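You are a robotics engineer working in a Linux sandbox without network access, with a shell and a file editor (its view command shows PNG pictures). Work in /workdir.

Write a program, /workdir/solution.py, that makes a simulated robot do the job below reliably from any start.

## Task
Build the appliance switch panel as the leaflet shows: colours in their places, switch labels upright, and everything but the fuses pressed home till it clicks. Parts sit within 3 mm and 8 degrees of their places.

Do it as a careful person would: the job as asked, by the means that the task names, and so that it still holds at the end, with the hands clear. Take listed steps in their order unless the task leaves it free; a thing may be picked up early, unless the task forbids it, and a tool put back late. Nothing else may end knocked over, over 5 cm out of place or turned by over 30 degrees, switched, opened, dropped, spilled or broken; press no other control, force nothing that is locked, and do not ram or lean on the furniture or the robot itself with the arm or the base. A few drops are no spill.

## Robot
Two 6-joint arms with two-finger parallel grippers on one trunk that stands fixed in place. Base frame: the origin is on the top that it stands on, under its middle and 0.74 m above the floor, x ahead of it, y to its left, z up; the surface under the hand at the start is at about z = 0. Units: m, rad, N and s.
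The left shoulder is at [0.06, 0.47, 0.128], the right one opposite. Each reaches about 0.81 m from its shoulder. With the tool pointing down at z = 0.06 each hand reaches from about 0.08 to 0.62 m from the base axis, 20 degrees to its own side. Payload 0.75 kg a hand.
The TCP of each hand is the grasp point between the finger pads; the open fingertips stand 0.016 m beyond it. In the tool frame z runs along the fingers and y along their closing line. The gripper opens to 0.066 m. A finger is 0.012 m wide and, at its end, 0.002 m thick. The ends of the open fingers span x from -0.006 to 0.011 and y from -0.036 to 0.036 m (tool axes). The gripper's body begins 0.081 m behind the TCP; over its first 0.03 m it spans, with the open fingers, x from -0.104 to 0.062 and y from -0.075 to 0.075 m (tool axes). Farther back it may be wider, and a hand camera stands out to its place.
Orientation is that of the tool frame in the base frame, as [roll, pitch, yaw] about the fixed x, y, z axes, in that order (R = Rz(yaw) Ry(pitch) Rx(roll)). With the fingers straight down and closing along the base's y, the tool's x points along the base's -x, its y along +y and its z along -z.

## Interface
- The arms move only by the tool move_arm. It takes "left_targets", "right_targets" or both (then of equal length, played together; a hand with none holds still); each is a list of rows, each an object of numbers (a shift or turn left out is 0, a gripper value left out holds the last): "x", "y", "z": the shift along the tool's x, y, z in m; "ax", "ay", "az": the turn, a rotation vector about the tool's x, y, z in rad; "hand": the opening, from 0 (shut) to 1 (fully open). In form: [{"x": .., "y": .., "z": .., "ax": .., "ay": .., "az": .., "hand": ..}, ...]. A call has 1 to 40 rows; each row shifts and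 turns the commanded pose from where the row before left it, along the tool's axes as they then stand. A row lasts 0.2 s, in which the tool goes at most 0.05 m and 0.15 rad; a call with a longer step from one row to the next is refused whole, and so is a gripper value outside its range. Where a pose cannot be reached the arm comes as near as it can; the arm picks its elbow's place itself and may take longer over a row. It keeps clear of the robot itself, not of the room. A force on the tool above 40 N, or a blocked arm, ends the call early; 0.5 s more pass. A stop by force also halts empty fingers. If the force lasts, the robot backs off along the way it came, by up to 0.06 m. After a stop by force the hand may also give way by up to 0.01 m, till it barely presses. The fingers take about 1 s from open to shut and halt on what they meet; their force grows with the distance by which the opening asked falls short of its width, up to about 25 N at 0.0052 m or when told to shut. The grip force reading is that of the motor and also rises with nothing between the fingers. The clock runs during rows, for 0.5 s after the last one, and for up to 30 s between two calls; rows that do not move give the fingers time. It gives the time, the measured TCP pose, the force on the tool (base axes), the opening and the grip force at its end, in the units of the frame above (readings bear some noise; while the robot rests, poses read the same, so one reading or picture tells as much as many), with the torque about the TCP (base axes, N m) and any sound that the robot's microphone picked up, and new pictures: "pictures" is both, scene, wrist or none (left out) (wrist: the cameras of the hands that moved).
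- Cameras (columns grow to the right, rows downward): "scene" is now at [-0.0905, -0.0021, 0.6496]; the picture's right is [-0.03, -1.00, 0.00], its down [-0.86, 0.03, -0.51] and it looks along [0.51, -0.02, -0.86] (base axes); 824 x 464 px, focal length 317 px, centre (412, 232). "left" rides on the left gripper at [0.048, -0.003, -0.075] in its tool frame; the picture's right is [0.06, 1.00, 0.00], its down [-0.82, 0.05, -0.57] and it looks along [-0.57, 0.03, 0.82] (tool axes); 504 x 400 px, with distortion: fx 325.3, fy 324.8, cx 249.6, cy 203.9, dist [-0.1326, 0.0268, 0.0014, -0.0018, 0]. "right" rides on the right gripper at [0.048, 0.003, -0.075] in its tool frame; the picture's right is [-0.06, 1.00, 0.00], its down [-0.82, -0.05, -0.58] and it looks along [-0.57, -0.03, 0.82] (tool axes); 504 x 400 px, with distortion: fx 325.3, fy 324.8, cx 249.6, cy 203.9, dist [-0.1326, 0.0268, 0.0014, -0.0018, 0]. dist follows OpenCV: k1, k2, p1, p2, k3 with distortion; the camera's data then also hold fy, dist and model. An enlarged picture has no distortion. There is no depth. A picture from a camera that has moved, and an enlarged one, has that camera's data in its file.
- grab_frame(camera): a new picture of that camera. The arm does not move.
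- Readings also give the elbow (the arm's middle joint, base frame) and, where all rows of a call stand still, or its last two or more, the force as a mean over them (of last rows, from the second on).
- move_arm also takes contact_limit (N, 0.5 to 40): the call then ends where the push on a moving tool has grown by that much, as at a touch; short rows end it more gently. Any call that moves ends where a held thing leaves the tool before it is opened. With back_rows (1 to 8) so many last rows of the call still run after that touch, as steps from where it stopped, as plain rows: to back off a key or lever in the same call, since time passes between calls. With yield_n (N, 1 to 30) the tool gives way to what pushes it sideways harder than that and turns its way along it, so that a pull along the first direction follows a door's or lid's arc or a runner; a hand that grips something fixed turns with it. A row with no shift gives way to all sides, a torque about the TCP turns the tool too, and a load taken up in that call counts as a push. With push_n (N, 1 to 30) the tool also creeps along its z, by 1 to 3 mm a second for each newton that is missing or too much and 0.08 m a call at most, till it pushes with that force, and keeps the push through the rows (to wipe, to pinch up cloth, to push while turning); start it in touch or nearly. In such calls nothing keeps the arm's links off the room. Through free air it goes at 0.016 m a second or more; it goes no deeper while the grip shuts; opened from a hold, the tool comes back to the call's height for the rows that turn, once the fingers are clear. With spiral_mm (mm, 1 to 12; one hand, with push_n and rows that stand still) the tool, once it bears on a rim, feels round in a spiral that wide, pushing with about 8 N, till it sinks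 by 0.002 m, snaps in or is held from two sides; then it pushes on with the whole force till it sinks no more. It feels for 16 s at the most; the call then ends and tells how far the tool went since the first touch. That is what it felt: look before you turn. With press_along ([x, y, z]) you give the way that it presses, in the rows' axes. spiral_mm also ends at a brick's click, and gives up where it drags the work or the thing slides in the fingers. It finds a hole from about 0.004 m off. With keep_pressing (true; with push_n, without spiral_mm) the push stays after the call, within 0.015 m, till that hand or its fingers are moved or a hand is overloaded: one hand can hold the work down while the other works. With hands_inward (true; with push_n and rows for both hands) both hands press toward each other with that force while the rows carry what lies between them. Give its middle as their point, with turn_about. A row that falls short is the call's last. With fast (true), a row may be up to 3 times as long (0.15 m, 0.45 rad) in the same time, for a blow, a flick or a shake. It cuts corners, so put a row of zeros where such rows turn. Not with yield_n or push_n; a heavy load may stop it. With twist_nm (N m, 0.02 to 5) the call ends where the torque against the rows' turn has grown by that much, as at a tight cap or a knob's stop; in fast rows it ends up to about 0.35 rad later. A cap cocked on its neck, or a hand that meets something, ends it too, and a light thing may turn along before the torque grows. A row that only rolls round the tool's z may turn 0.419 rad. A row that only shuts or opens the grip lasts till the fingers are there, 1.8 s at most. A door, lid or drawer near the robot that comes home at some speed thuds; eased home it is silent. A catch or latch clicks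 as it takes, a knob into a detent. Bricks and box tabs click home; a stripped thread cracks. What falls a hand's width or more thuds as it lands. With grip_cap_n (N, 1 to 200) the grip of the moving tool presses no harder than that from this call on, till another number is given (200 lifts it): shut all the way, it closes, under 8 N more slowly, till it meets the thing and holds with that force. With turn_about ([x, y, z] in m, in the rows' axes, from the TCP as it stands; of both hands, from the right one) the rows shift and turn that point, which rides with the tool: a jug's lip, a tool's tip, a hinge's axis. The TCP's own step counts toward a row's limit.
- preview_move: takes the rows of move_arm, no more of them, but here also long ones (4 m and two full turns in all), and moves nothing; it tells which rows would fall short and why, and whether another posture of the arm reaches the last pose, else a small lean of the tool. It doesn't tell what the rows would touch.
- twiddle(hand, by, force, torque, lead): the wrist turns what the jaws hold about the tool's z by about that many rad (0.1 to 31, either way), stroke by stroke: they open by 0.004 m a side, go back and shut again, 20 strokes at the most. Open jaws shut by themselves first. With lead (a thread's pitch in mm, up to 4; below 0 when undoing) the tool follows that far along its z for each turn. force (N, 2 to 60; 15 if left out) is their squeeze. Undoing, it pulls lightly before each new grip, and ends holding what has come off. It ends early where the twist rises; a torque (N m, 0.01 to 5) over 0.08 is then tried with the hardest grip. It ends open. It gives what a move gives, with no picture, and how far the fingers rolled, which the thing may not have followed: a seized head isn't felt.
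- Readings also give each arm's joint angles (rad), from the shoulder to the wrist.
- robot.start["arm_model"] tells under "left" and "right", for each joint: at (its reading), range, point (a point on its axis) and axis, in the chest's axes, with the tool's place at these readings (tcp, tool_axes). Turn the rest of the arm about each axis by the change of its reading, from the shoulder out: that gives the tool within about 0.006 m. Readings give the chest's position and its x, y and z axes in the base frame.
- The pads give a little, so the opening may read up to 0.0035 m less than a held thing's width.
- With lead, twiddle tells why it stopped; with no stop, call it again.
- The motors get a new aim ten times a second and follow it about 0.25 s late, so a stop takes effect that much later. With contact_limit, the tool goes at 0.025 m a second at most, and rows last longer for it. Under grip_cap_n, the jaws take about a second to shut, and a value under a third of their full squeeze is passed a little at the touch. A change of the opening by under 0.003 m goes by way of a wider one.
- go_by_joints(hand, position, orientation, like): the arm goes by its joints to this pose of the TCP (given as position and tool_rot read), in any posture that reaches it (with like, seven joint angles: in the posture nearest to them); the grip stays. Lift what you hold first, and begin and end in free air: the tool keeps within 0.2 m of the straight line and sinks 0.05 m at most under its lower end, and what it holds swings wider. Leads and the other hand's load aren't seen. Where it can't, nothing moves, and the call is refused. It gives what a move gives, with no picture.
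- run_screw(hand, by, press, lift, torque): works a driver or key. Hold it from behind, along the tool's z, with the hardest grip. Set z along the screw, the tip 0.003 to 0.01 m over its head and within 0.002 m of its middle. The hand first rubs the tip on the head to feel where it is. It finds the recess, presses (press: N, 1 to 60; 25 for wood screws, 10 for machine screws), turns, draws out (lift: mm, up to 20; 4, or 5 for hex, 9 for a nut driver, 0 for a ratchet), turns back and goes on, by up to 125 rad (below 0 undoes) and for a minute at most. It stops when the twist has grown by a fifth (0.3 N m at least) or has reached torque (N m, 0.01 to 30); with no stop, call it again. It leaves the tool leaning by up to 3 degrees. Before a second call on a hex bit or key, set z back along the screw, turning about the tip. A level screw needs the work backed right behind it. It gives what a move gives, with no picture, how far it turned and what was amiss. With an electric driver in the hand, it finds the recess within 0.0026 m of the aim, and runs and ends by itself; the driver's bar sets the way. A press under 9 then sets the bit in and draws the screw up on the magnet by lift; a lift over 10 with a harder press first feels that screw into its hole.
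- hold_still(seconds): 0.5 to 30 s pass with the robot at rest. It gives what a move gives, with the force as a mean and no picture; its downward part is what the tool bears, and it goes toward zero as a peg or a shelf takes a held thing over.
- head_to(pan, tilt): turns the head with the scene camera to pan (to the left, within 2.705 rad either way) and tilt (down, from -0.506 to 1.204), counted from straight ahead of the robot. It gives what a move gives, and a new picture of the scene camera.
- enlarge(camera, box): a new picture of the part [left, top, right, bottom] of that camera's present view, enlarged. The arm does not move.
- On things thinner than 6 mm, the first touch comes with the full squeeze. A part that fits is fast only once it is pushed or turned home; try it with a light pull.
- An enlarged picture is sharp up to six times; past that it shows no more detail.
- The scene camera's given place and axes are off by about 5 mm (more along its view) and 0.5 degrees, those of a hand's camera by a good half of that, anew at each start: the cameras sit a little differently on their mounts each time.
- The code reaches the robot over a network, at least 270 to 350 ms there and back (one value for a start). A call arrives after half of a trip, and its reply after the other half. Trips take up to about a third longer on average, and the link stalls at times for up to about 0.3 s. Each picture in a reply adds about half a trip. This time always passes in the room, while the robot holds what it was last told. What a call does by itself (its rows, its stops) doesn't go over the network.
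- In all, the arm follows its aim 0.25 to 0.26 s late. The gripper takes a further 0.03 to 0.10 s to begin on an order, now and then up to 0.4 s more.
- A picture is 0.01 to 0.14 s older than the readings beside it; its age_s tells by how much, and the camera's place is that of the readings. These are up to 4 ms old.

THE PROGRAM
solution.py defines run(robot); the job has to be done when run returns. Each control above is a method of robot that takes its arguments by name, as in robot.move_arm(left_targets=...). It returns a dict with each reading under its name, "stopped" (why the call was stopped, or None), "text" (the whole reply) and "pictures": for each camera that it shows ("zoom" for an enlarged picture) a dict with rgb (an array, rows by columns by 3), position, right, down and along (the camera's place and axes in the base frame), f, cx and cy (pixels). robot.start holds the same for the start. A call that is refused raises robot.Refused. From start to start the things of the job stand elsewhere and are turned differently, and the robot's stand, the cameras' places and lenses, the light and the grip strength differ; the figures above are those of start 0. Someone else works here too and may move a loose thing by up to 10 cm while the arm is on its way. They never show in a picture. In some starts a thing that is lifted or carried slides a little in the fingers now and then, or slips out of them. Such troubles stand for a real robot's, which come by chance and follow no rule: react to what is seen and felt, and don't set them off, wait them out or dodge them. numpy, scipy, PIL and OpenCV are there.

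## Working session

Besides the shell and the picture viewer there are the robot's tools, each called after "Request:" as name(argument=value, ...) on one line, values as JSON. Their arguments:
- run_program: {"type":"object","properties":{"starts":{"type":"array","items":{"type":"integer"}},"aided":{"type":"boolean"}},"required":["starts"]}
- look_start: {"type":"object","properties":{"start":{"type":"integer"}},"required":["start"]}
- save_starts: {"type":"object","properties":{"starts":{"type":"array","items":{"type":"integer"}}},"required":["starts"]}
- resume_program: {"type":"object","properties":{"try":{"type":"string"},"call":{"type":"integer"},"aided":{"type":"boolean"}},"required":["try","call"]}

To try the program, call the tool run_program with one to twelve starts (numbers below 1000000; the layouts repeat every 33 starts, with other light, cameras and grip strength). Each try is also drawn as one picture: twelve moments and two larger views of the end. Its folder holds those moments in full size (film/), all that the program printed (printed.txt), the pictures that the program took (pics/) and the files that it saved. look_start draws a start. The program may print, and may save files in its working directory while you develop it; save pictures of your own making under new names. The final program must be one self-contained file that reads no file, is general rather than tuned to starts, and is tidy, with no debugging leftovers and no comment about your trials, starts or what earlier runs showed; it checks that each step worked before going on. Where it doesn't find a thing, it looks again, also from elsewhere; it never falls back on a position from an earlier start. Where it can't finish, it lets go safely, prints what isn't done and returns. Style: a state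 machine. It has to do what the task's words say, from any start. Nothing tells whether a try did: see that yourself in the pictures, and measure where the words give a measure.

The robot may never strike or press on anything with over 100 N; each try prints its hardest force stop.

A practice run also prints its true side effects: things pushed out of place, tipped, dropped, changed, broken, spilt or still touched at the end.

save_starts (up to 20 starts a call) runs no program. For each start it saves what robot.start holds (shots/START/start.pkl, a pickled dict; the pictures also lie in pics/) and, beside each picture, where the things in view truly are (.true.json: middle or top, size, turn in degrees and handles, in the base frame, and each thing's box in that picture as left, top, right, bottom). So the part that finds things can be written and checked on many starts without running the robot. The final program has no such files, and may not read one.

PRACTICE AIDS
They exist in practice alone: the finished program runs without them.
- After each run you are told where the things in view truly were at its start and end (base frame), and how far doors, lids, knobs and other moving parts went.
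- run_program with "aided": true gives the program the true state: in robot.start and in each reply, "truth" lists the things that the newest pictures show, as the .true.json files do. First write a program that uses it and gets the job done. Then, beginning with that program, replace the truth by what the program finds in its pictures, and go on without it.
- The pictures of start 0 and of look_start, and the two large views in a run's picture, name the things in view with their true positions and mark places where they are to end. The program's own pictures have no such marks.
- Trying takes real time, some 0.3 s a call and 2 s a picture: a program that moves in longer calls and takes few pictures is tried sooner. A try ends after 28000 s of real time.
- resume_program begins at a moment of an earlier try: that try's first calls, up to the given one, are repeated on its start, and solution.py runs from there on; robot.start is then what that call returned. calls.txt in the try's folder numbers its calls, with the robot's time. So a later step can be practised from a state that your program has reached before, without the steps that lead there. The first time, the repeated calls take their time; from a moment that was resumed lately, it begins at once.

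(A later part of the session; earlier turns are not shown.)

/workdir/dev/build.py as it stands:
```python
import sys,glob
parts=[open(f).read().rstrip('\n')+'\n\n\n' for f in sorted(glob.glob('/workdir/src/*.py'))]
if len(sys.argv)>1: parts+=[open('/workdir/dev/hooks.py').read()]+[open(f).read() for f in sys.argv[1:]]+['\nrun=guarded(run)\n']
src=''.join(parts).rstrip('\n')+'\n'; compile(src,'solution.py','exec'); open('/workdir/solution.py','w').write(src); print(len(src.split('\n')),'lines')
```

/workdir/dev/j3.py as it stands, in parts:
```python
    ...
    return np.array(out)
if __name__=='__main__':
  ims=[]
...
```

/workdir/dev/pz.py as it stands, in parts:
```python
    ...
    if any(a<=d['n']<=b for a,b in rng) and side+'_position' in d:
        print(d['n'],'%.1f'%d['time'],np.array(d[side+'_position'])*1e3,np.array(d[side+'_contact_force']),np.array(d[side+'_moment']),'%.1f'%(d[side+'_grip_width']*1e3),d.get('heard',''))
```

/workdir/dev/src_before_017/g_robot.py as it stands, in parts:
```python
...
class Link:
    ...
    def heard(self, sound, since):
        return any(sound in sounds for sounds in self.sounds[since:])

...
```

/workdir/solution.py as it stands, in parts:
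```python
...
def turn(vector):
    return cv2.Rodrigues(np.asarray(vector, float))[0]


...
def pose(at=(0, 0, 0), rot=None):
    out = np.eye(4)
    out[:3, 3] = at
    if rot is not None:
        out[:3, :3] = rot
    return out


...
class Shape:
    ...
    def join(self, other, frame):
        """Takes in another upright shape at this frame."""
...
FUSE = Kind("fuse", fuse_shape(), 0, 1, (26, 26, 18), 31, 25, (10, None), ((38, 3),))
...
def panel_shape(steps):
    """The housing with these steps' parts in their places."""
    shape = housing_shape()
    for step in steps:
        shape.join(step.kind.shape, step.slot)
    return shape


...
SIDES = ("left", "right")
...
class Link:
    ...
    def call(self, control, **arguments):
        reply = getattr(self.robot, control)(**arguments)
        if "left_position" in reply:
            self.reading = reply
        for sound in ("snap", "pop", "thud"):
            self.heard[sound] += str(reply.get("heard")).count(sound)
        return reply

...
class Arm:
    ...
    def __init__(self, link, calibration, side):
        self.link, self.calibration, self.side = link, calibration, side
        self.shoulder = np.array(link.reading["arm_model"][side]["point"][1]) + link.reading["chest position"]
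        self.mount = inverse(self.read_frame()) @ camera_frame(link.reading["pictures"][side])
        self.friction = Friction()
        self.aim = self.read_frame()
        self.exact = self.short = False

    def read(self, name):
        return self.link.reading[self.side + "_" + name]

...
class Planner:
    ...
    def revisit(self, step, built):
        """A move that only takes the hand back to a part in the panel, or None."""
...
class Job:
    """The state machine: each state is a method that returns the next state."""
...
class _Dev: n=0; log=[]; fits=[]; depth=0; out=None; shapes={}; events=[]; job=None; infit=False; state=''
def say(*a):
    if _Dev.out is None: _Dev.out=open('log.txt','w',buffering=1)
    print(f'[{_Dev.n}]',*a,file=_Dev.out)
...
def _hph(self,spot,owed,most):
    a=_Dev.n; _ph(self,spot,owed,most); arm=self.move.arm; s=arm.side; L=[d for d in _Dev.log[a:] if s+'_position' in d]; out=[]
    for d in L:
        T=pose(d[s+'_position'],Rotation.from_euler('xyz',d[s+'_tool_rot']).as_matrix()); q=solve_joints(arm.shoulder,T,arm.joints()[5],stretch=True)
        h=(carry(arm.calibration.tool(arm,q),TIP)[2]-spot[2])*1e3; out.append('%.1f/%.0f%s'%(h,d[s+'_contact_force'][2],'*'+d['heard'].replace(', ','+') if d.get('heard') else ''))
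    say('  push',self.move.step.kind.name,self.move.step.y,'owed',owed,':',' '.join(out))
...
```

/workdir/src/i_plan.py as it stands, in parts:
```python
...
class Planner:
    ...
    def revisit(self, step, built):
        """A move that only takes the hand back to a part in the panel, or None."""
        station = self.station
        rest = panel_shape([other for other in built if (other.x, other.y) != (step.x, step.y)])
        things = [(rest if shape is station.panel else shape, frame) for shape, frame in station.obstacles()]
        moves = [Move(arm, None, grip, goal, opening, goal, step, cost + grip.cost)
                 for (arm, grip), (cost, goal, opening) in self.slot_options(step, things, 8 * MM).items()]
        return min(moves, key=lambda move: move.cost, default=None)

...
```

```bash
cd /workdir && sed -n 1,40p dev/vt.py && cat dev/c5.py && ls shots | head -30 && ls shots/0 shots/0/pics
```

```text
import json,glob,pickle,sys
from PIL import Image
for f in sorted(glob.glob('/workdir/src/*.py')): exec(open(f).read())
def loadpic(run,n):
    d=glob.glob(f'/workdir/runs/{run}*')[0]
    f=glob.glob(f'{d}/pics/{n:03d}_*.png')[0]
    p=json.load(open(f[:-4]+'.json')); p['rgb']=np.array(Image.open(f).convert('RGB')); return p
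def camframe(p):
    R=np.column_stack([p['right'],p['down'],p['along']]); u,_,vt=np.linalg.svd(R); return pose(p['position'],u@vt)
def loadview(run,n):
    p=loadpic(run,n); return View(p,camframe(p))
def overlay(view,items,k=2,crop=False,text=''):
    im=cv2.resize(view.rgb,None,fx=k,fy=k,interpolation=cv2.INTER_CUBIC)
    im=(255*(im/255.)**0.75).astype(np.uint8); allp=[]
    for it in items:
        shape,frame=it[:2]; bl=it[2] if len(it)>2 else ()
        t=Trace(view,shape,frame,bl)
        if not len(t.rows): continue
        off,cl=t.measure(1.5); allp.append(t.pixels)
        for p,o,c in zip(t.pixels,off,cl):
            q=(p+.5)*k-.5
            cv2.circle(im,tuple(np.round(q*16).astype(int)),12,(0,255,255) if c>.4 and abs(o)<1 else (255,0,255),-1,cv2.LINE_AA,4)
    if crop and allp:
        P=np.vstack(allp)*k; a=np.maximum(P.min(0)-25,0).astype(int); b=(P.max(0)+25).astype(int); im=im[a[1]:b[1],a[0]:b[0]].copy()
    cv2.putText(im,text,(3,14),0,.45,(255,255,0),1,cv2.LINE_AA)
    return im
def sheet(ims,out='/workdir/dev/m.png',W=1800):
    x=y=h=0; pos=[]
    for im in ims:
        if x+im.shape[1]>W: x=0;y+=h;h=0
        pos.append((x,y)); x+=im.shape[1]; h=max(h,im.shape[0])
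    S=np.zeros((y+h,max(p[0]+i.shape[1] for p,i in zip(pos,ims)),3),np.uint8)
    for (x,y),im in zip(pos,ims): S[y:y+im.shape[0],x:x+im.shape[1]]=im
    Image.fromarray(S).save(out)
def fitdims(mk,D,keys,views,frames,trust=None,reaches=(4,3,2,2,1.5,1.5,1.5),sig=2.0,blockers=None):
    D=dict(D); D0=dict(D); frames=list(frames); nk=len(keys)
    trust=belief(.02,10*DEG) if trust is None else trust
    for reach in reaches:
        s=mk(D); ss=[mk({**D,k:D[k]+1e-4}) for k in keys]
        n=nk+6*len(views); H=np.zeros((n,n)); g=np.zeros(n); rs=[]
exec(open('/workdir/dev/vt.py').read())
import time
class FakeArm(Arm):
    def __init__(s,side): s.side=side; s.shoulder=SH[side]
def station(s):
    st=Station.__new__(Station); st.calibration=Calibration(); st.arms=[FakeArm('left'),FakeArm('right')]; st.panel=housing_shape(); st.clutter=[]
    T=things(s); y=np.mean([t['centre'][:2] for t in T if 'yoke' in t['name']],0); H=y+(.015,-.235); st.calibration.state[36:38]=H
    st.fixtures={'l':(leaflet_shape(),flat_pose(H[0]+.27,.02)),'f':(fuse_rack_shape(),flat_pose(H[0]+.1,H[1]-.235)),'y':(yoke_rack_shape(),flat_pose(*y))}
    K={k.name:k for k in YOKES+COVERS}; st.parts=[]
    for t in T:
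        n=t['name']; k=K.get(n) or (SWITCH if n.endswith('switch') else BARREL if 'barrel' in n else CAP if 'cap' in n else FUSE)
        c='grey' if 'yoke' in n else 'white' if 'cover' in n else 'black' if 'cap' in n else n.split()[0]
        st.parts.append(Part(k,c,flat_pose(*t['centre'][:2],t['foot_top_z'][0],(t['yaw']+90)*DEG)))
    return st
def show(m):
    T=m.frame@m.grip.tool; return '%s t%.0f s%.0f c%.1f'%(m.arm.side[0],math.asin(T[:3,2]@turn(EZ*tool_heading(T))[:,0])/DEG,(m.grip.tool[1,3]-0)*1e3 if m.part.kind.long else 0,m.cost)
for s in map(int,sys.argv[1:]):
    st=station(s); P=Planner(st); out=[]; t0=time.time()
    for step in sum(leaflet_stages(),[]):
        c=[p for p in st.parts if p.kind is step.kind and p.colour==step.colour]
        if c:
            p=c[0]; txt=step.kind.name.split()[-1][:3]+':'
            for hop in range(3):
                m=P.plan(p,step)
                if m is None: txt+='NONE'; break
                txt+=show(m)
                if m.step: break
                txt+='>'; p.frame=m.goal
            st.parts.remove(p); out.append(txt)
        st.panel.join(step.kind.shape,step.slot)
    print(s,st.housing()[:2,3].round(2),round(time.time()-t0),' | '.join(out),flush=True)
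0
1
10
11
12
13
14
15
16
17
18
19
2
3
4
5
6
7
8
9
shots/0:
pics
start.pkl

shots/0/pics:
000_left.json
000_left.png
000_left.true.json
000_right.json
000_right.png
000_right.true.json
000_scene.json
000_scene.png
000_scene.true.json
```

```bash
cd /workdir && cat > dev/mock.py <<'E'
# kinematic stand-in for the robot, to catch slips in code paths offline
import os,sys,pickle,copy
os.chdir('/tmp'); exec(open('/workdir/solution.py').read())
class Mock:
    class Refused(Exception): pass
    def __init__(s,k):
        s.start=pickle.load(open(f'/workdir/shots/{k}/start.pkl','rb')); s.r=dict(s.start); s.n=0; s.say=[]
        s.T={a:pose(s.r[a+'_position'],Rotation.from_euler('xyz',s.r[a+'_tool_rot']).as_matrix()) for a in SIDES}
    def reply(s,pics=()):
        r=dict(s.r,text='',stopped=None,pictures={c:dict(s.start['pictures'][c if c!='zoom' else 'scene']) for c in pics}); s.n+=1
        if s.say: r['heard']=s.say.pop(0)
        for a,T in s.T.items(): r[a+'_position']=T[:3,3].tolist(); r[a+'_tool_rot']=Rotation.from_matrix(T[:3,:3]).as_euler('xyz').tolist()
        return r
    def move_arm(s,left_targets=None,right_targets=None,pictures='none',**k):
        m=[]
        for a,rows in (('left',left_targets),('right',right_targets)):
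            for w in rows or ():
                s.T[a]=s.T[a]@pose([w.get(c,0) for c in 'xyz'],turn([w.get('a'+c,0) for c in 'xyz']))
                if 'hand' in w: s.r[a+'_grip_width']=max(w['hand']*.066,s.width)
            if rows: m.append(a)
        return s.reply(m if pictures=='wrist' else ())
    width=0.0
    def go_by_joints(s,hand,position,orientation,like): s.T[hand]=pose(position,Rotation.from_euler('xyz',orientation).as_matrix()); return s.reply()
    def preview_move(s,**k): return dict(text='')
    def grab_frame(s,camera): return s.reply([camera])
    def enlarge(s,camera,box): return s.reply(['zoom'])
    def head_to(s,**k): return s.reply(['scene'])
if __name__=='__main__':
    for upto in (2,6,10,12,20):
        J=Job(Mock(0)); _Dev.job=J; S=J.station; S.calibration.state[36:38]=(.33,-.05)
        J.built=sum(J.stages,[])[:upto]; S.panel=panel_shape(J.built); J.link.heard['snap']=sum(s.kind is not FUSE for s in J.built)-1
        J.move=J.planner.revisit(J.built[-1],J.built); st=J.audit; names=[]
        while st!=J.survey:
            if st.__name__ in('shake','mend'): names.append(st.__name__[0]+':'+J.move.step.kind.name.split()[-1][:3]+'%d/%d'%(J.move.step.x,J.move.step.y))
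            st=st()
        print(upto,J.doubts,' '.join(names))
E
time python3 dev/mock.py 2>&1 | tail -20 | cut -c1-900
```

```text
Traceback (most recent call last):
  File "/workdir/dev/mock.py", line 35, in <module>
    st=st()
  File "<string>", line 2211, in w
  File "<string>", line 2102, in audit
  File "<string>", line 1906, in see_slot
AttributeError: 'NoneType' object has no attribute 'kind'
real	0m0.550s
user	0m0.611s
sys	0m0.056s
```

```bash
cd /workdir && sed -i 's/moves = \[Move(arm, None, grip, goal, opening, goal, step, cost + grip.cost)/moves = [Move(arm, Part(step.kind, step.colour, goal), grip, goal, opening, goal, step, cost + grip.cost)/' src/i_plan.py && python3 dev/build.py dev/none.py && time python3 dev/mock.py 2>&1 | tail -20 | cut -c1-900
```

```text
2262 lines
2 1 m:yok37/0 m:yok37/0 m:yok37/0 m:yok37/0 m:yok-37/0 m:yok37/0 m:yok37/0
6 1 m:yok-37/0 m:swi-37/-45 m:swi-37/-15 m:swi-37/15 m:swi-37/45 m:yok-37/0 m:yok-37/0 m:swi-37/-45 m:swi-37/-15 m:swi-37/15 m:swi-37/45 m:yok-37/0 m:yok37/0 m:yok-37/0 m:swi-37/-45 m:swi-37/-15 m:swi-37/15 m:swi-37/45 m:yok-37/0
10 1 m:yok37/0 m:bar37/-45 m:bar37/-15 m:bar37/15 m:bar37/45 m:yok37/0 m:yok37/0 m:bar37/-45 m:bar37/-15 m:bar37/15 m:bar37/45 m:yok37/0 m:yok-37/0 m:swi-37/-45 m:swi-37/-15 m:swi-37/15 m:swi-37/45 m:yok37/0 m:bar37/-45 m:bar37/-15 m:bar37/15 m:bar37/45 m:yok37/0
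12 1 m:cov37/0 m:bar37/15 m:bar37/-15 m:bar37/45 m:bar37/-45 m:cov37/0 s:cov37/0 m:cov37/0 m:cov37/0 m:bar37/15 m:bar37/-15 m:bar37/45 m:bar37/-45 m:cov37/0 s:cov37/0 m:cov37/0 m:cov-37/0 m:swi-37/15 m:swi-37/-15 m:swi-37/45 m:swi-37/-45 s:cov-37/0 m:cov-37/0 m:cov37/0 m:bar37/15 m:bar37/-15 m:bar37/45 m:bar37/-45 m:cov37/0 s:cov37/0 m:cov37/0
20 1 s:cap37/-45 m:cap37/-45 m:cov37/0 s:cap37/-45 m:cap37/-45 s:cov37/0 m:cov37/0 s:cap37/-45 m:cap37/-45 m:cov37/0 s:cap37/-45 m:cap37/-45 s:cov37/0 m:cov37/0 m:swi-37/-45 m:swi-37/-15 m:cov-37/0 m:swi-37/15 m:swi-37/45 s:cap37/-15 m:cap37/-15 s:cov37/0 m:cov37/0 s:cap37/15 m:cap37/15 s:cap37/45 m:cap37/45 s:cov-37/0 m:cov-37/0 s:cap37/-45 m:cap37/-45 m:cov37/0 s:cap37/-45 m:cap37/-45 s:cov37/0 m:cov37/0
real	2m48.888s
user	2m51.470s
sys	0m2.404s
```

Request:
run_program(starts=[1,2,5,7,8,9,12,14,16,17,18,19])

```text
start 1: the program ran to its end; ended at 2249 s after 1100 calls; force stops 0; side effects: none; picture: runs/017_start1/film.png
truly, at the start (base frame, m): brown fuse middle [0.208, -0.062, 0.019], turned 57.0 degrees; black fuse middle [0.205, -0.469, 0.019], turned 22.0 degrees; brown fuse middle [0.554, -0.348, 0.019], turned -23.0 degrees; red fuse middle [0.389, -0.442, 0.019], turned -14.0 degrees; fuse yoke middle [0.365, 0.135, 0.018], turned -90.0 degrees; fuse cover middle [0.378, -0.333, 0.007], turned -84.0 degrees; switch yoke middle [0.285, 0.135, 0.018], turned -90.0 degrees; switch cover middle [0.233, -0.307, 0.007], turned -105.0 degrees; orange oven switch middle [0.181, 0.114, 0.02], turned 85.0 degrees; orange fuse barrel middle [0.528, -0.011, 0.021], turned 106.0 degrees; fuse cap middle [0.294, -0.496, 0.01], turned 21.0 degrees; blue fridge switch middle [0.542, -0.139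, 0.02], turned -150.0 degrees; blue fuse barrel middle [0.45, 0.272, 0.021], turned -32.0 degrees; fuse cap middle [0.534, -0.196, 0.01], turned 176.0 degrees; green washer switch middle [0.461, -0.136, 0.02], turned 28.0 degrees; green fuse barrel middle [0.108, 0.331, 0.021], turned -56.0 degrees
truly, at the end (base frame, m): brown fuse middle [0.377, -0.115, 0.072], turned 37.0 degrees; fuse cover middle [0.377, -0.1, 0.059], turned 90.0 degrees; switch cover middle [0.303, -0.1, 0.059], turned -90.0 degrees; orange oven switch middle [0.303, -0.055, 0.058], turned -91.0 degrees; fuse cap middle [0.377, -0.145, 0.084], turned 89.0 degrees; blue fridge switch middle [0.303, -0.085, 0.058], turned -90.0 degrees; fuse cap middle [0.377, -0.055, 0.084], turned -177.0 degrees; green washer switch middle [0.303, -0.115, 0.058], turned -90.0 degrees; green fuse barrel middle [0.377, -0.115, 0.059], turned -75.0 degrees; fuse cap middle [0.377, -0.115, 0.084], turned 23.0 degrees; yellow hood switch middle [0.303, -0.145, 0.058], turned -90.0 degrees; fuse cap middle [0.377, -0.085, 0.084], turned -142.0 degrees
The panel is built.

start 2: the program ran to its end; ended at 2539 s after 1243 calls; force stops 0; side effects: none; picture: runs/017_start2/film.png
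truly, at the start (base frame, m): brown fuse middle [0.557, -0.115, 0.019], turned -73.0 degrees; black fuse middle [0.309, -0.467, 0.019], turned 170.0 degrees; brown fuse middle [0.512, 0.056, 0.019], turned -157.0 degrees; red fuse middle [0.33, -0.136, 0.019], turned -95.0 degrees; fuse yoke middle [0.364, 0.296, 0.018], turned -90.0 degrees; fuse cover middle [0.382, -0.233, 0.007], turned -87.0 degrees; switch yoke middle [0.285, 0.285, 0.018], turned -90.0 degrees; switch cover middle [0.189, -0.165, 0.007], turned 52.0 degrees; orange oven switch middle [0.5, -0.004, 0.02], turned -31.0 degrees; orange fuse barrel middle [0.485, 0.098, 0.021], turned -1.0 degrees; fuse cap middle [0.321, -0.265, 0.01], turned 122.0 degrees; blue fridge switch middle [0.493, 0.16, 0.02], turned -96.0 degrees; blue fuse barrel middle [0.275, 0.475, 0.021], turned 151.0 degrees; fuse cap middle [0.3, -0.1, 0.01], turned 83.0 degrees; green washer switch middle [0.333, 0.531, 0.02], turned -64.0 degrees; green fuse barrel middle [0.164, 0.258, 0.021], turned 125.0 degrees
truly, at the end (base frame, m): brown fuse middle [0.377, 0.035, 0.072], turned -42.0 degrees; red fuse middle [0.377, 0.005, 0.072], turned -106.0 degrees; fuse cover middle [0.377, 0.05, 0.059], turned 90.0 degrees; switch cover middle [0.303, 0.05, 0.059], turned 90.0 degrees; orange oven switch middle [0.303, 0.095, 0.058], turned -90.0 degrees; fuse cap middle [0.377, 0.005, 0.084], turned 140.0 degrees; blue fridge switch middle [0.303, 0.065, 0.058], turned -90.0 degrees; blue fuse barrel middle [0.377, 0.065, 0.059], turned 91.0 degrees; fuse cap middle [0.377, 0.095, 0.084], turned 59.0 degrees; green washer switch middle [0.303, 0.035, 0.058], turned -90.0 degrees; green fuse barrel middle [0.377, 0.035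, 0.059], turned 133.0 degrees; fuse cap middle [0.377, 0.065, 0.084], turned 165.0 degrees; yellow hood switch middle [0.303, 0.005, 0.058], turned -90.0 degrees; yellow fuse barrel middle [0.377, 0.005, 0.059], turned 75.0 degrees; fuse cap middle [0.377, 0.035, 0.084], turned -12.0 degrees
Not done: 3 of the catches didn't click home.

start 5: the program ran to its end; ended at 2637 s after 1244 calls; force stops 0; side effects: none; picture: runs/017_start5/film.png
truly, at the start (base frame, m): brown fuse middle [0.185, -0.274, 0.019], turned 118.0 degrees; black fuse middle [0.147, -0.257, 0.019], turned -62.0 degrees; brown fuse middle [0.159, -0.366, 0.019], turned 130.0 degrees; red fuse middle [0.538, -0.171, 0.019], turned 78.0 degrees; fuse yoke middle [0.365, 0.135, 0.018], turned -90.0 degrees; fuse cover middle [0.192, -0.567, 0.007], turned 94.0 degrees; switch yoke middle [0.285, 0.135, 0.018], turned -90.0 degrees; switch cover middle [0.334, -0.28, 0.007], turned -34.0 degrees; orange oven switch middle [0.189, 0.266, 0.02], turned 16.0 degrees; orange fuse barrel middle [0.193, 0.054, 0.021], turned 27.0 degrees; fuse cap middle [0.074, -0.248, 0.01], turned -132.0 degrees; blue fridge switch middle [0.469, 0.029, 0.02], turned -57.0 degrees; blue fuse barrel middle [0.516, 0.109, 0.021], turned 68.0 degrees; fuse cap middle [0.29, -0.413, 0.01], turned 61.0 degrees; green washer switch middle [0.654, 0.266, 0.02], turned -51.0 degrees; green fuse barrel middle [0.123, 0.181, 0.021], turned 85.0 degrees
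truly, at the end (base frame, m): brown fuse middle [0.377, -0.055, 0.072], turned 114.0 degrees; black fuse middle [0.377, -0.085, 0.072], turned -98.0 degrees; brown fuse middle [0.377, -0.114, 0.072], turned 142.0 degrees; fuse cover middle [0.377, -0.1, 0.059], turned 90.0 degrees; switch cover middle [0.303, -0.1, 0.059], turned 90.0 degrees; orange oven switch middle [0.303, -0.055, 0.058], turned -90.0 degrees; orange fuse barrel middle [0.377, -0.055, 0.059], turned 16.0 degrees; fuse cap middle [0.377, -0.145, 0.084], turned -152.0 degrees; blue fridge switch middle [0.303, -0.085, 0.058], turned -90.0 degrees; blue fuse barrel middle [0.377, -0.085, 0.059], turned 47.0 degrees; fuse cap middle [0.377, -0.055, 0.084], turned 103.0 degrees; green washer switch middle [0.303, -0.115, 0.058], turned -90.0 degrees; green fuse barrel middle [0.377, -0.115, 0.059], turned 45.0 degrees; fuse cap middle [0.377, -0.085, 0.084], turned 96.0 degrees; yellow hood switch middle [0.303, -0.145, 0.058], turned -90.0 degrees; yellow fuse barrel middle [0.377, -0.145, 0.059], turned 66.0 degrees
Not done: 3 of the catches didn't click home.

start 7: the program ran to its end; ended at 1616 s after 719 calls; force stops 0; side effects: none; picture: runs/017_start7/film.png
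truly, at the start (base frame, m): brown fuse middle [0.318, -0.496, 0.019], turned -178.0 degrees; black fuse middle [0.557, -0.298, 0.019], turned 167.0 degrees; brown fuse middle [0.259, -0.385, 0.019], turned -31.0 degrees; red fuse middle [0.392, -0.179, 0.019], turned -90.0 degrees; fuse yoke middle [0.365, 0.235, 0.018], turned -90.0 degrees; fuse cover middle [0.141, -0.047, 0.007], turned -87.0 degrees; switch yoke middle [0.285, 0.235, 0.018], turned -90.0 degrees; switch cover middle [0.09, -0.307, 0.007], turned 58.0 degrees; orange oven switch middle [0.577, 0.234, 0.02], turned -114.0 degrees; orange fuse barrel middle [0.286, 0.448, 0.021], turned 35.0 degrees; fuse cap middle [0.317, -0.123, 0.01], turned 14.0 degrees; blue fridge switch middle [0.49, 0.308, 0.02], turned 60.0 degrees; blue fuse barrel middle [0.113, 0.341, 0.021], turned -159.0 degrees; fuse cap middle [0.257, -0.464, 0.01], turned -3.0 degrees; green washer switch middle [0.227, 0.094, 0.02], turned 69.0 degrees; green fuse barrel middle [0.453, 0.407, 0.021], turned 40.0 degrees
truly, at the end (base frame, m): brown fuse middle [0.377, 0.045, 0.072], turned -161.0 degrees; brown fuse middle [0.377, -0.015, 0.072], turned -1.0 degrees; red fuse middle [0.377, -0.045, 0.072], turned -93.0 degrees; fuse cover middle [0.377, 0.0, 0.059], turned -90.0 degrees; switch cover middle [0.303, 0.0, 0.059], turned -90.0 degrees; orange oven switch middle [0.303, 0.045, 0.058], turned -90.0 degrees; orange fuse barrel middle [0.377, 0.045, 0.059], turned -23.0 degrees; fuse cap middle [0.377, -0.015, 0.084], turned -15.0 degrees; blue fridge switch middle [0.303, 0.015, 0.058], turned -90.0 degrees; blue fuse barrel middle [0.377, 0.015, 0.059], turned 31.0 degrees; fuse cap middle [0.377, -0.045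, 0.084], turned -19.0 degrees; green washer switch middle [0.303, -0.015, 0.058], turned -90.0 degrees; green fuse barrel middle [0.377, -0.015, 0.059], turned -13.0 degrees; fuse cap middle [0.377, 0.015, 0.084], turned -29.0 degrees; yellow hood switch middle [0.303, -0.045, 0.058], turned -90.0 degrees; yellow fuse barrel middle [0.377, -0.045, 0.059], turned 82.0 degrees
The panel is built.

start 8: the program ran to its end; ended at 2532 s after 1257 calls; force stops 0; side effects: none; picture: runs/017_start8/film.png
truly, at the start (base frame, m): brown fuse middle [0.336, -0.218, 0.019], turned 147.0 degrees; black fuse middle [0.286, 0.026, 0.019], turned 40.0 degrees; brown fuse middle [0.546, -0.186, 0.019], turned -21.0 degrees; red fuse middle [0.439, -0.147, 0.019], turned -69.0 degrees; fuse yoke middle [0.365, 0.135, 0.018], turned -90.0 degrees; fuse cover middle [0.439, -0.563, 0.007], turned 8.0 degrees; switch yoke middle [0.285, 0.135, 0.018], turned -90.0 degrees; switch cover middle [0.328, -0.347, 0.007], turned 74.0 degrees; orange oven switch middle [0.432, 0.071, 0.02], turned -162.0 degrees; orange fuse barrel middle [0.278, 0.308, 0.021], turned -55.0 degrees; fuse cap middle [0.269, -0.554, 0.01], turned 83.0 degrees; blue fridge switch middle [0.461, 0.221, 0.02], turned 147.0 degrees; blue fuse barrel middle [0.214, 0.121, 0.021], turned -140.0 degrees; fuse cap middle [0.086, -0.216, 0.01], turned -42.0 degrees; green washer switch middle [0.451, 0.131, 0.02], turned 159.0 degrees; green fuse barrel middle [0.451, 0.399, 0.021], turned 113.0 degrees
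truly, at the end (base frame, m): fuse cover middle [0.377, -0.1, 0.059], turned 90.0 degrees; switch cover middle [0.303, -0.1, 0.059], turned 90.0 degrees; orange oven switch middle [0.303, -0.055, 0.058], turned -90.0 degrees; fuse cap middle [0.377, -0.145, 0.084], turned -178.0 degrees; blue fridge switch middle [0.303, -0.085, 0.058], turned -90.0 degrees; fuse cap middle [0.377, -0.085, 0.084], turned -60.0 degrees; green washer switch middle [0.303, -0.115, 0.058], turned -90.0 degrees; fuse cap middle [0.377, -0.115, 0.084], turned 60.0 degrees; yellow hood switch middle [0.303, -0.145, 0.058], turned -90.0 degrees; yellow fuse barrel middle [0.377, -0.145, 0.059], turned 103.0 degrees; fuse cap middle [0.377, -0.055, 0.084], turned -136.0 degrees
Not done: 4 of the catches didn't click home.

start 9: the program ran to its end; ended at 2370 s after 1181 calls; force stops 0; side effects: none; picture: runs/017_start9/film.png
truly, at the start (base frame, m): brown fuse middle [0.437, -0.515, 0.019], turned 163.0 degrees; black fuse middle [0.273, -0.22, 0.019], turned 119.0 degrees; brown fuse middle [0.538, -0.363, 0.019], turned 106.0 degrees; red fuse middle [0.213, -0.13, 0.019], turned -37.0 degrees; fuse yoke middle [0.366, 0.185, 0.018], turned -94.0 degrees; fuse cover middle [0.376, -0.304, 0.007], turned -95.0 degrees; switch yoke middle [0.285, 0.185, 0.018], turned -90.0 degrees; switch cover middle [0.289, -0.337, 0.007], turned 85.0 degrees; orange oven switch middle [0.468, 0.122, 0.02], turned -119.0 degrees; orange fuse barrel middle [0.398, 0.3, 0.021], turned -100.0 degrees; fuse cap middle [0.599, -0.495, 0.01], turned 170.0 degrees; blue fridge switch middle [0.485, -0.01, 0.02], turned -68.0 degrees; blue fuse barrel middle [0.221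, 0.228, 0.021], turned -18.0 degrees; fuse cap middle [0.464, -0.417, 0.01], turned -2.0 degrees; green washer switch middle [0.298, 0.353, 0.02], turned -125.0 degrees; green fuse barrel middle [0.509, 0.18, 0.021], turned -90.0 degrees
truly, at the end (base frame, m): brown fuse middle [0.377, -0.065, 0.072], turned -143.0 degrees; black fuse middle [0.377, -0.035, 0.072], turned 128.0 degrees; brown fuse middle [0.377, -0.005, 0.072], turned 142.0 degrees; fuse yoke middle [0.377, -0.05, 0.056], turned -90.0 degrees; fuse cover middle [0.377, -0.05, 0.059], turned -90.0 degrees; switch yoke middle [0.303, -0.05, 0.056], turned -90.0 degrees; switch cover middle [0.303, -0.05, 0.059], turned 90.0 degrees; orange oven switch middle [0.303, -0.005, 0.058], turned -89.0 degrees; fuse cap middle [0.377, -0.005, 0.084], turned -136.0 degrees; blue fridge switch middle [0.303, -0.035, 0.058], turned -90.0 degrees; blue fuse barrel middle [0.377, -0.035, 0.059], turned -15.0 degrees; fuse cap middle [0.377, -0.035, 0.084], turned 57.0 degrees; green washer switch middle [0.303, -0.065, 0.058], turned -90.0 degrees; green fuse barrel middle [0.377, -0.065, 0.059], turned -122.0 degrees; fuse cap middle [0.377, -0.095, 0.086], turned -114.0 degrees; yellow hood switch middle [0.303, -0.095, 0.058], turned -90.0 degrees
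Not done: 2 of the catches didn't click home.

start 12: the program ran to its end; ended at 4201 s after 1948 calls; force stops 0; side effects: none; picture: runs/017_start12/film.png
truly, at the start (base frame, m): brown fuse middle [0.525, -0.164, 0.019], turned -58.0 degrees; black fuse middle [0.491, 0.009, 0.019], turned 4.0 degrees; brown fuse middle [0.311, -0.282, 0.019], turned 118.0 degrees; red fuse middle [0.216, -0.035, 0.019], turned -46.0 degrees; fuse yoke middle [0.365, 0.235, 0.018], turned -90.0 degrees; fuse cover middle [0.634, -0.313, 0.007], turned 80.0 degrees; switch yoke middle [0.285, 0.235, 0.018], turned -90.0 degrees; switch cover middle [0.137, -0.281, 0.007], turned -67.0 degrees; orange oven switch middle [0.488, 0.084, 0.02], turned -91.0 degrees; orange fuse barrel middle [0.453, 0.313, 0.021], turned 43.0 degrees; fuse cap middle [0.324, -0.122, 0.01], turned 92.0 degrees; blue fridge switch middle [0.292, 0.378, 0.02], turned 97.0 degrees; blue fuse barrel middle [0.452, 0.448, 0.021], turned 81.0 degrees; fuse cap middle [0.365, -0.187, 0.01], turned -174.0 degrees; green washer switch middle [0.39, 0.429, 0.02], turned 29.0 degrees; green fuse barrel middle [0.071, 0.229, 0.021], turned 179.0 degrees
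truly, at the end (base frame, m): fuse cover middle [0.377, 0.0, 0.059], turned 90.0 degrees; switch cover middle [0.303, 0.0, 0.059], turned -90.0 degrees; orange oven switch middle [0.303, 0.045, 0.058], turned -90.0 degrees; fuse cap middle [0.377, -0.045, 0.084], turned 63.0 degrees; blue fridge switch middle [0.303, 0.015, 0.058], turned -90.0 degrees; blue fuse barrel middle [0.377, 0.015, 0.059], turned 14.0 degrees; fuse cap middle [0.377, 0.015, 0.084], turned -167.0 degrees; green washer switch middle [0.303, -0.015, 0.058], turned -90.0 degrees; green fuse barrel middle [0.377, -0.015, 0.059], turned -150.0 degrees; fuse cap middle [0.377, -0.015, 0.084], turned -107.0 degrees; yellow hood switch middle [0.303, -0.045, 0.058], turned -90.0 degrees; fuse cap middle [0.377, 0.045, 0.084], turned -12.0 degrees
Not done: 3 of the catches didn't click home.

start 14: the program ran to its end; ended at 2339 s after 1047 calls; force stops 0; side effects: none; picture: runs/017_start14/film.png
truly, at the start (base frame, m): brown fuse middle [0.569, -0.305, 0.019], turned 116.0 degrees; black fuse middle [0.355, 0.117, 0.019], turned 105.0 degrees; brown fuse middle [0.441, -0.355, 0.019], turned 170.0 degrees; red fuse middle [0.159, -0.033, 0.019], turned -30.0 degrees; fuse yoke middle [0.365, 0.235, 0.018], turned -90.0 degrees; fuse cover middle [0.312, -0.221, 0.007], turned 20.0 degrees; switch yoke middle [0.285, 0.235, 0.018], turned -90.0 degrees; switch cover middle [0.301, -0.368, 0.007], turned 94.0 degrees; orange oven switch middle [0.602, 0.428, 0.02], turned 160.0 degrees; orange fuse barrel middle [0.454, 0.228, 0.021], turned -151.0 degrees; fuse cap middle [0.102, -0.343, 0.01], turned 96.0 degrees; blue fridge switch middle [0.221, 0.113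, 0.02], turned 27.0 degrees; blue fuse barrel middle [0.358, 0.381, 0.021], turned -57.0 degrees; fuse cap middle [0.168, -0.165, 0.01], turned 1.0 degrees; green washer switch middle [0.45, 0.373, 0.02], turned 119.0 degrees; green fuse barrel middle [0.183, 0.194, 0.021], turned 38.0 degrees
truly, at the end (base frame, m): brown fuse middle [0.377, 0.045, 0.072], turned -152.0 degrees; red fuse middle [0.377, -0.045, 0.072], turned -47.0 degrees; fuse cover middle [0.377, 0.0, 0.059], turned 90.0 degrees; switch cover middle [0.303, 0.0, 0.059], turned 90.0 degrees; orange oven switch middle [0.303, 0.045, 0.058], turned -90.0 degrees; orange fuse barrel middle [0.377, 0.045, 0.059], turned -175.0 degrees; fuse cap middle [0.377, 0.045, 0.084], turned -83.0 degrees; blue fridge switch middle [0.303, 0.015, 0.058], turned -90.0 degrees; blue fuse barrel middle [0.377, 0.015, 0.059], turned -104.0 degrees; fuse cap middle [0.377, -0.015, 0.084], turned -16.0 degrees; green washer switch middle [0.303, -0.015, 0.058], turned -90.0 degrees; green fuse barrel middle [0.377, -0.015, 0.059], turned 42.0 degrees; fuse cap middle [0.377, 0.015, 0.084], turned -34.0 degrees; yellow hood switch middle [0.303, -0.045, 0.058], turned -90.0 degrees; yellow fuse barrel middle [0.377, -0.045, 0.059], turned 165.0 degrees; fuse cap middle [0.377, -0.045, 0.084], turned 37.0 degrees
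The panel is built.

start 16: the program ran to its end; ended at 2595 s after 1216 calls; force stops 0; side effects: none; picture: runs/017_start16/film.png
truly, at the start (base frame, m): brown fuse middle [0.388, -0.404, 0.019], turned -95.0 degrees; black fuse middle [0.44, -0.177, 0.019], turned -66.0 degrees; brown fuse middle [0.489, -0.187, 0.019], turned -69.0 degrees; red fuse middle [0.549, -0.195, 0.019], turned 117.0 degrees; fuse yoke middle [0.365, 0.135, 0.018], turned -90.0 degrees; fuse cover middle [0.34, -0.57, 0.007], turned -25.0 degrees; switch yoke middle [0.285, 0.135, 0.018], turned -90.0 degrees; switch cover middle [0.176, -0.296, 0.007], turned 143.0 degrees; orange oven switch middle [0.197, 0.318, 0.02], turned 145.0 degrees; orange fuse barrel middle [0.522, 0.159, 0.021], turned 157.0 degrees; fuse cap middle [0.331, -0.468, 0.01], turned 24.0 degrees; blue fridge switch middle [0.451, -0.106, 0.02], turned 35.0 degrees; blue fuse barrel middle [0.279, 0.4, 0.021], turned -172.0 degrees; fuse cap middle [0.305, -0.239, 0.01], turned 45.0 degrees; green washer switch middle [0.452, -0.049, 0.02], turned -131.0 degrees; green fuse barrel middle [0.587, 0.186, 0.021], turned -18.0 degrees
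truly, at the end (base frame, m): fuse cover middle [0.377, -0.1, 0.059], turned 90.0 degrees; switch cover middle [0.303, -0.1, 0.059], turned 90.0 degrees; orange oven switch middle [0.303, -0.055, 0.058], turned -90.0 degrees; orange fuse barrel middle [0.377, -0.055, 0.059], turned 131.0 degrees; fuse cap middle [0.377, -0.055, 0.084], turned 70.0 degrees; blue fridge switch middle [0.303, -0.085, 0.058], turned -90.0 degrees; blue fuse barrel middle [0.377, -0.085, 0.059], turned -132.0 degrees; fuse cap middle [0.377, -0.145, 0.084], turned 57.0 degrees; green washer switch middle [0.303, -0.115, 0.058], turned -90.0 degrees; green fuse barrel middle [0.377, -0.115, 0.059], turned -62.0 degrees; fuse cap middle [0.377, -0.115, 0.084], turned -92.0 degrees; yellow hood switch middle [0.303, -0.145, 0.058], turned -90.0 degrees; yellow fuse barrel middle [0.377, -0.145, 0.059], turned -159.0 degrees; fuse cap middle [0.377, -0.085, 0.084], turned 154.0 degrees
Not done: 3 of the catches didn't click home.

start 17: the program ran to its end; ended at 2874 s after 1294 calls; force stops 0; side effects: none; picture: runs/017_start17/film.png
truly, at the start (base frame, m): brown fuse middle [0.475, -0.343, 0.019], turned 169.0 degrees; black fuse middle [0.199, -0.175, 0.019], turned 125.0 degrees; brown fuse middle [0.598, -0.326, 0.019], turned -133.0 degrees; red fuse middle [0.265, -0.274, 0.019], turned 51.0 degrees; fuse yoke middle [0.365, 0.235, 0.018], turned -90.0 degrees; fuse cover middle [0.532, -0.054, 0.007], turned -70.0 degrees; switch yoke middle [0.285, 0.235, 0.018], turned -90.0 degrees; switch cover middle [0.191, -0.056, 0.007], turned -76.0 degrees; orange oven switch middle [0.518, 0.153, 0.02], turned 72.0 degrees; orange fuse barrel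 middle [0.429, 0.39, 0.021], turned 42.0 degrees; fuse cap middle [0.133, -0.29, 0.01], turned 5.0 degrees; blue fridge switch middle [0.465, 0.332, 0.02], turned -6.0 degrees; blue fuse barrel middle [0.554, 0.093, 0.021], turned -72.0 degrees; fuse cap middle [0.302, -0.471, 0.01], turned 85.0 degrees; green washer switch middle [0.308, 0.356, 0.02], turned 134.0 degrees; green fuse barrel middle [0.147, 0.322, 0.021], turned 170.0 degrees
truly, at the end (base frame, m): fuse cover middle [0.377, 0.0, 0.059], turned -90.0 degrees; switch cover middle [0.303, 0.0, 0.059], turned -90.0 degrees; orange oven switch middle [0.303, 0.045, 0.058], turned -90.0 degrees; fuse cap middle [0.377, -0.015, 0.084], turned -104.0 degrees; blue fridge switch middle [0.303, 0.015, 0.058], turned -90.0 degrees; blue fuse barrel middle [0.377, 0.015, 0.059], turned -75.0 degrees; fuse cap middle [0.377, 0.015, 0.084], turned 85.0 degrees; green washer switch middle [0.303, -0.015, 0.058], turned -90.0 degrees; fuse cap middle [0.377, -0.045, 0.084], turned 114.0 degrees; yellow hood switch middle [0.303, -0.045, 0.058], turned -90.0 degrees; fuse cap middle [0.377, 0.045, 0.085], turned 44.0 degrees
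Not done: 5 of the catches didn't click home.

start 18: the program ran to its end; ended at 3372 s after 1346 calls; force stops 0; side effects: none; picture: runs/017_start18/film.png
truly, at the start (base frame, m): brown fuse middle [0.448, -0.454, 0.019], turned 29.0 degrees; black fuse middle [0.387, -0.135, 0.019], turned -156.0 degrees; brown fuse middle [0.242, -0.03, 0.019], turned 135.0 degrees; red fuse middle [0.521, -0.036, 0.019], turned 83.0 degrees; fuse yoke middle [0.365, 0.235, 0.018], turned -90.0 degrees; fuse cover middle [0.214, -0.391, 0.007], turned 21.0 degrees; switch yoke middle [0.285, 0.235, 0.018], turned -90.0 degrees; switch cover middle [0.104, -0.209, 0.007], turned 55.0 degrees; orange oven switch middle [0.568, 0.406, 0.02], turned -10.0 degrees; orange fuse barrel middle [0.473, 0.308, 0.021], turned -93.0 degrees; fuse cap middle [0.512, -0.107, 0.01], turned -169.0 degrees; blue fridge switch middle [0.231, 0.437, 0.02], turned -170.0 degrees; blue fuse barrel middle [0.317, 0.452, 0.021], turned -60.0 degrees; fuse cap middle [0.39, -0.271, 0.01], turned 127.0 degrees; green washer switch middle [0.482, 0.245, 0.02], turned -115.0 degrees; green fuse barrel middle [0.524, 0.319, 0.021], turned 175.0 degrees
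truly, at the end (base frame, m): brown fuse middle [0.377, -0.015, 0.072], turned 28.0 degrees; red fuse middle [0.377, -0.045, 0.072], turned 95.0 degrees; fuse cover middle [0.377, 0.0, 0.059], turned -90.0 degrees; switch cover middle [0.303, 0.0, 0.059], turned 90.0 degrees; orange oven switch middle [0.303, 0.045, 0.058], turned -90.0 degrees; orange fuse barrel middle [0.377, 0.045, 0.059], turned -136.0 degrees; fuse cap middle [0.377, -0.015, 0.084], turned -126.0 degrees; blue fridge switch middle [0.303, 0.015, 0.058], turned -90.0 degrees; blue fuse barrel middle [0.377, 0.015, 0.059], turned -134.0 degrees; fuse cap middle [0.377, 0.045, 0.084], turned 156.0 degrees; green washer switch middle [0.303, -0.015, 0.058], turned -90.0 degrees; green fuse barrel middle [0.377, -0.015, 0.059], turned 129.0 degrees; fuse cap middle [0.377, -0.045, 0.084], turned 15.0 degrees; yellow hood switch middle [0.303, -0.045, 0.058], turned -90.0 degrees; yellow fuse barrel middle [0.377, -0.045, 0.059], turned 14.0 degrees; fuse cap middle [0.377, 0.015, 0.084], turned -133.0 degrees
The panel is built.

start 19: the program ran to its end; ended at 1701 s after 782 calls; force stops 0; side effects: none; picture: runs/017_start19/film.png
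truly, at the start (base frame, m): brown fuse middle [0.381, -0.267, 0.019], turned 16.0 degrees; black fuse middle [0.306, -0.473, 0.019], turned 143.0 degrees; brown fuse middle [0.439, -0.176, 0.019], turned 25.0 degrees; red fuse middle [0.541, -0.162, 0.019], turned -105.0 degrees; fuse yoke middle [0.365, 0.135, 0.018], turned -90.0 degrees; fuse cover middle [0.547, -0.539, 0.007], turned -175.0 degrees; switch yoke middle [0.285, 0.135, 0.018], turned -90.0 degrees; switch cover middle [0.273, -0.305, 0.007], turned 143.0 degrees; orange oven switch middle [0.455, -0.047, 0.02], turned 51.0 degrees; orange fuse barrel middle [0.429, 0.287, 0.021], turned 90.0 degrees; fuse cap middle [0.575, -0.412, 0.01], turned -43.0 degrees; blue fridge switch middle [0.115, 0.129, 0.02], turned 112.0 degrees; blue fuse barrel middle [0.476, 0.362, 0.021], turned 74.0 degrees; fuse cap middle [0.188, -0.492, 0.01], turned -173.0 degrees; green washer switch middle [0.277, 0.303, 0.02], turned 161.0 degrees; green fuse barrel middle [0.556, -0.023, 0.021], turned -40.0 degrees
truly, at the end (base frame, m): fuse cover middle [0.377, -0.1, 0.059], turned -90.0 degrees; switch cover middle [0.303, -0.1, 0.059], turned -90.0 degrees; orange oven switch middle [0.303, -0.055, 0.058], turned -90.0 degrees; fuse cap middle [0.377, -0.055, 0.084], turned 16.0 degrees; blue fridge switch middle [0.303, -0.085, 0.058], turned -90.0 degrees; fuse cap middle [0.377, -0.145, 0.084], turned -70.0 degrees; green washer switch middle [0.303, -0.115, 0.058], turned -90.0 degrees; fuse cap middle [0.377, -0.115, 0.084], turned -142.0 degrees; yellow hood switch middle [0.303, -0.145, 0.058], turned -90.0 degrees; yellow fuse barrel middle [0.377, -0.145, 0.059], turned -167.0 degrees; fuse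 cap middle [0.377, -0.085, 0.084], turned 95.0 degrees
The panel is built.
```

```bash
cd /workdir; python3 dev/sm.py 017 > /tmp/s17.txt; grep -vE ': I( P p[0-9]+ ?)?( \[snap\])?( p[0-9]+)? ok$' /tmp/s17.txt | grep -v " cap " | cut -c1-210 | head -120
```

```text
# 017_start1
36 grey switch yoke r25: I P [snap] p2 ok
71 grey fuse yoke r35: bring>put_aside put_aside>set_down set_down>withdraw
97 grey fuse yoke l35: slid[2, 0, 2, 0, 0, 0] I P [snap]r p1 ok
127 orange switch r10: I Prrrr p10 inspect>pressr [snap] p6 ok
186 blue switch r10: I P [snap] p3 ok
220 green switch r5: I P [snap] p3 ok
252 yellow switch l35: slid[1, 0, 2, 0, -2, 0] I Prr [snap]r p4 ok
284 orange barrel r30: I P [snap] [STOP@305 in row 3 (right hand): the h] p2 ok
316 blue barrel l30: I P [snap]r p2 ok
346 green barrel l35: approach>plan
347 yellow barrel r20: I P [snap] p4 ok
379 green barrel l35: approach>plan
380 green barrel >bench l-5: approach>plan
381 green barrel >bench l-6: approach>plan
382 green barrel >bench l-10: grasp>set_down set_down>withdraw
404 green barrel r5: I P [snap] [pop] p3 ok audit>mend(fuse yoke u1) [snap] p2
445 white switch cover r5: I P [snap] p1 ok
477 white fuse cover r5: I P [snap] p1 ok
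# 017_start12
36 grey switch yoke l5: I P [snap] p2 ok
68 grey fuse yoke l15: Ir P [snap] p2 ok
100 orange switch l10: approach>withdraw
110 blue switch l5: slid[0, 0, 4, 0, 1, -1] I P [snap] p3 ok
142 green switch l10: I P [snap] p4 ok
175 yellow switch l15: I P [snap]r p2 ok
207 orange switch l5: I P [snap] p2 ok
239 orange barrel l10: I P [snap] p4 ok
271 blue barrel l15: I P [snap] p4 ok
306 green barrel l15: I P [snap] p3 ok
337 yellow barrel r20: I P [snap]r p2 ok
372 white switch cover r5: I P [snap] p1 ok
404 white fuse cover r19: Ir P [snap] p2 ok
465 black fuse l20: Ir ok
492 brown fuse r10: I inspect>press p2 ok
# 017_start14
36 grey switch yoke l5: I P [snap] p3 ok
68 grey fuse yoke l15: I P [snap] p2 ok
99 orange switch l5: I P [snap] p2 ok
130 blue switch l5: I P [snap] p4 ok
164 green switch l10: I P [snap] p3 ok
196 yellow switch l15: grasp>withdraw
209 yellow switch l-15: I slid[1, 0, 0, 0, 2, 0] Pr [snap] p4 ok
243 orange barrel l10: I P [snap]r p2 ok
275 blue barrel l10: I P [snap] p4 ok
307 green barrel l20: I P [snap]r p2 ok
337 yellow barrel l25: I P [snap]r p2 ok
367 white switch cover r5: I P [snap] p6 ok
405 white fuse cover r15: I P [snap] p0 ok
468 black fuse l10: approach>withdraw
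503 red fuse r5: Ir ok
530 black fuse l10: approach>withdraw
540 black fuse l10: approach>withdraw
551 black fuse l-10: I inspect>press p2 ok
# 017_start16
38 grey switch yoke r25: grasp>withdraw
54 grey fuse yoke r35: Ir P [snap] p2 ok
87 grey switch yoke l30: I P [snap] p3 ok
119 orange switch l-15: I P [snap] p2 ok
149 blue switch r5: I P [snap] p3 ok
180 green switch r5: I P [snap] p4 ok
214 yellow switch r25: I Pr [snap] p3 ok
246 orange barrel l25: Ir Pr [snap] p4 ok
277 blue barrel l30: I P [snap] p3 ok
309 green barrel l35: I P [snap] p3 ok
338 yellow barrel >bench l5: grasp>set_down set_down>withdraw
360 yellow barrel r5: I P [snap] p4 ok
392 white switch cover r5: I P [snap] p2 ok
426 white fuse cover r5: I P [snap] p2 ok
# 017_start17
36 grey switch yoke l5: I [snap]r P p0 ok
66 grey fuse yoke l15: I P [snap]r p1 ok
97 orange switch l0: Irrrr Pr [snap] p6 ok
136 blue switch l5: I P [snap] p3 ok
168 green switch l10: approach>withdraw
178 yellow switch l15: I P [snap] p4 ok
212 green switch l10: I P [snap] p4 ok
245 orange barrel l10: Ir Pr [snap] p4 ok
279 blue barrel l20: grasp>withdraw
291 green barrel l20: I P [snap] p2 ok
324 yellow barrel l25: I P [snap] p4 ok
356 blue barrel l20: I P [snap] p3 ok
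388 white switch cover l11: I P [snap] p2 ok
423 white fuse cover l40: I Pr [snap] p3 ok
# 017_start18
39 grey switch yoke l5: I P [snap] p2 ok miss[(fuse,brown)]
71 grey fuse yoke l15: I P [snap]r p1 ok miss[(fuse,brown)]
101 orange switch l5: I P [snap] p2 ok miss[(fuse,brown)]
133 blue switch l-5: Ir P [snap] p4 ok miss[(fuse,brown)]
168 green switch l10: I P [snap] p2 ok miss[(fuse,brown)]
197 yellow switch r5: I P [snap] p7 ok miss[(fuse,brown)]
234 orange barrel l10: I P [snap] p3 ok miss[(fuse,brown)]
265 blue barrel l15: I P [snap] p5 ok miss[(fuse,brown)]
299 green barrel l20: I Pr [snap] p3 ok miss[(fuse,brown)]
329 yellow barrel l25: I P [snap] p3 ok miss[(fuse,brown)]
359 white switch cover r10: I P [snap] p2 ok miss[(fuse,brown)]
392 white fuse cover r-15: slid[-5, 0, -3, 0, -30, -1] I P [snap]r p1 ok miss[(fuse,brown)]
424 brown fuse r25: I ok miss[(fuse,brown)]
451 black fuse r20: Ir ok miss[(fuse,brown)]
475 red fuse r25: I ok miss[(fuse,brown)] plan>search search>plan
516 brown fuse r15: approach>withdraw survey>search miss[(fuse,brown)] search>plan miss[(fuse,brown)] plan>search search>plan
546 brown fuse r15: approach>withdraw survey>search miss[(fuse,brown)] search>plan miss[(fuse,brown)] plan>search search>plan
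576 brown fuse r15: approach>withdraw survey>search miss[(fuse,brown)] search>plan miss[(fuse,brown)] plan>search search>plan
606 brown fuse l20: approach>withdraw survey>search miss[(fuse,brown)] search>plan miss[(fuse,brown)] plan>search search>plan
638 brown fuse r15: approach>withdraw
649 brown fuse l20: approach>withdraw survey>search miss[(fuse,brown)] search>plan miss[(fuse,brown)] plan>search search>plan
680 brown fuse l20: approach>withdraw survey>search miss[(fuse,brown)] search>plan miss[(fuse,brown)] plan>search search>plan
712 brown fuse r-10: approach>withdraw survey>search miss[(fuse,brown)] search>plan miss[(fuse,brown)] plan>search search>plan
743 brown fuse r-10: I inspect>press p2 inspect>press p2 ok
# 017_start19
38 grey switch yoke r25: I P [snap] p3 ok miss[(fuse,brown)]
71 grey fuse yoke r35: I P [snap]r p1 ok miss[(fuse,brown)]
103 orange switch r10: Ir P [snap] p2 ok miss[(fuse,brown)]
136 blue switch r15: I P [snap] p2 ok miss[(fuse,brown)]
168 green switch l-30: I Pr [snap] p4 ok miss[(fuse,brown)]
201 yellow switch r6: I P [snap] p2 ok miss[(fuse,brown)]
231 orange barrel l25: I P [snap] p4 ok miss[(fuse,brown)]
262 blue barrel l30: Ir Pr [snap] p5 ok miss[(fuse,brown)]
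298 green barrel r30: I P [snap]r p2 ok miss[(fuse,brown)]
332 yellow barrel >bench l5: grasp>set_down set_down>withdraw survey>search miss[(fuse,brown)] search>plan
```

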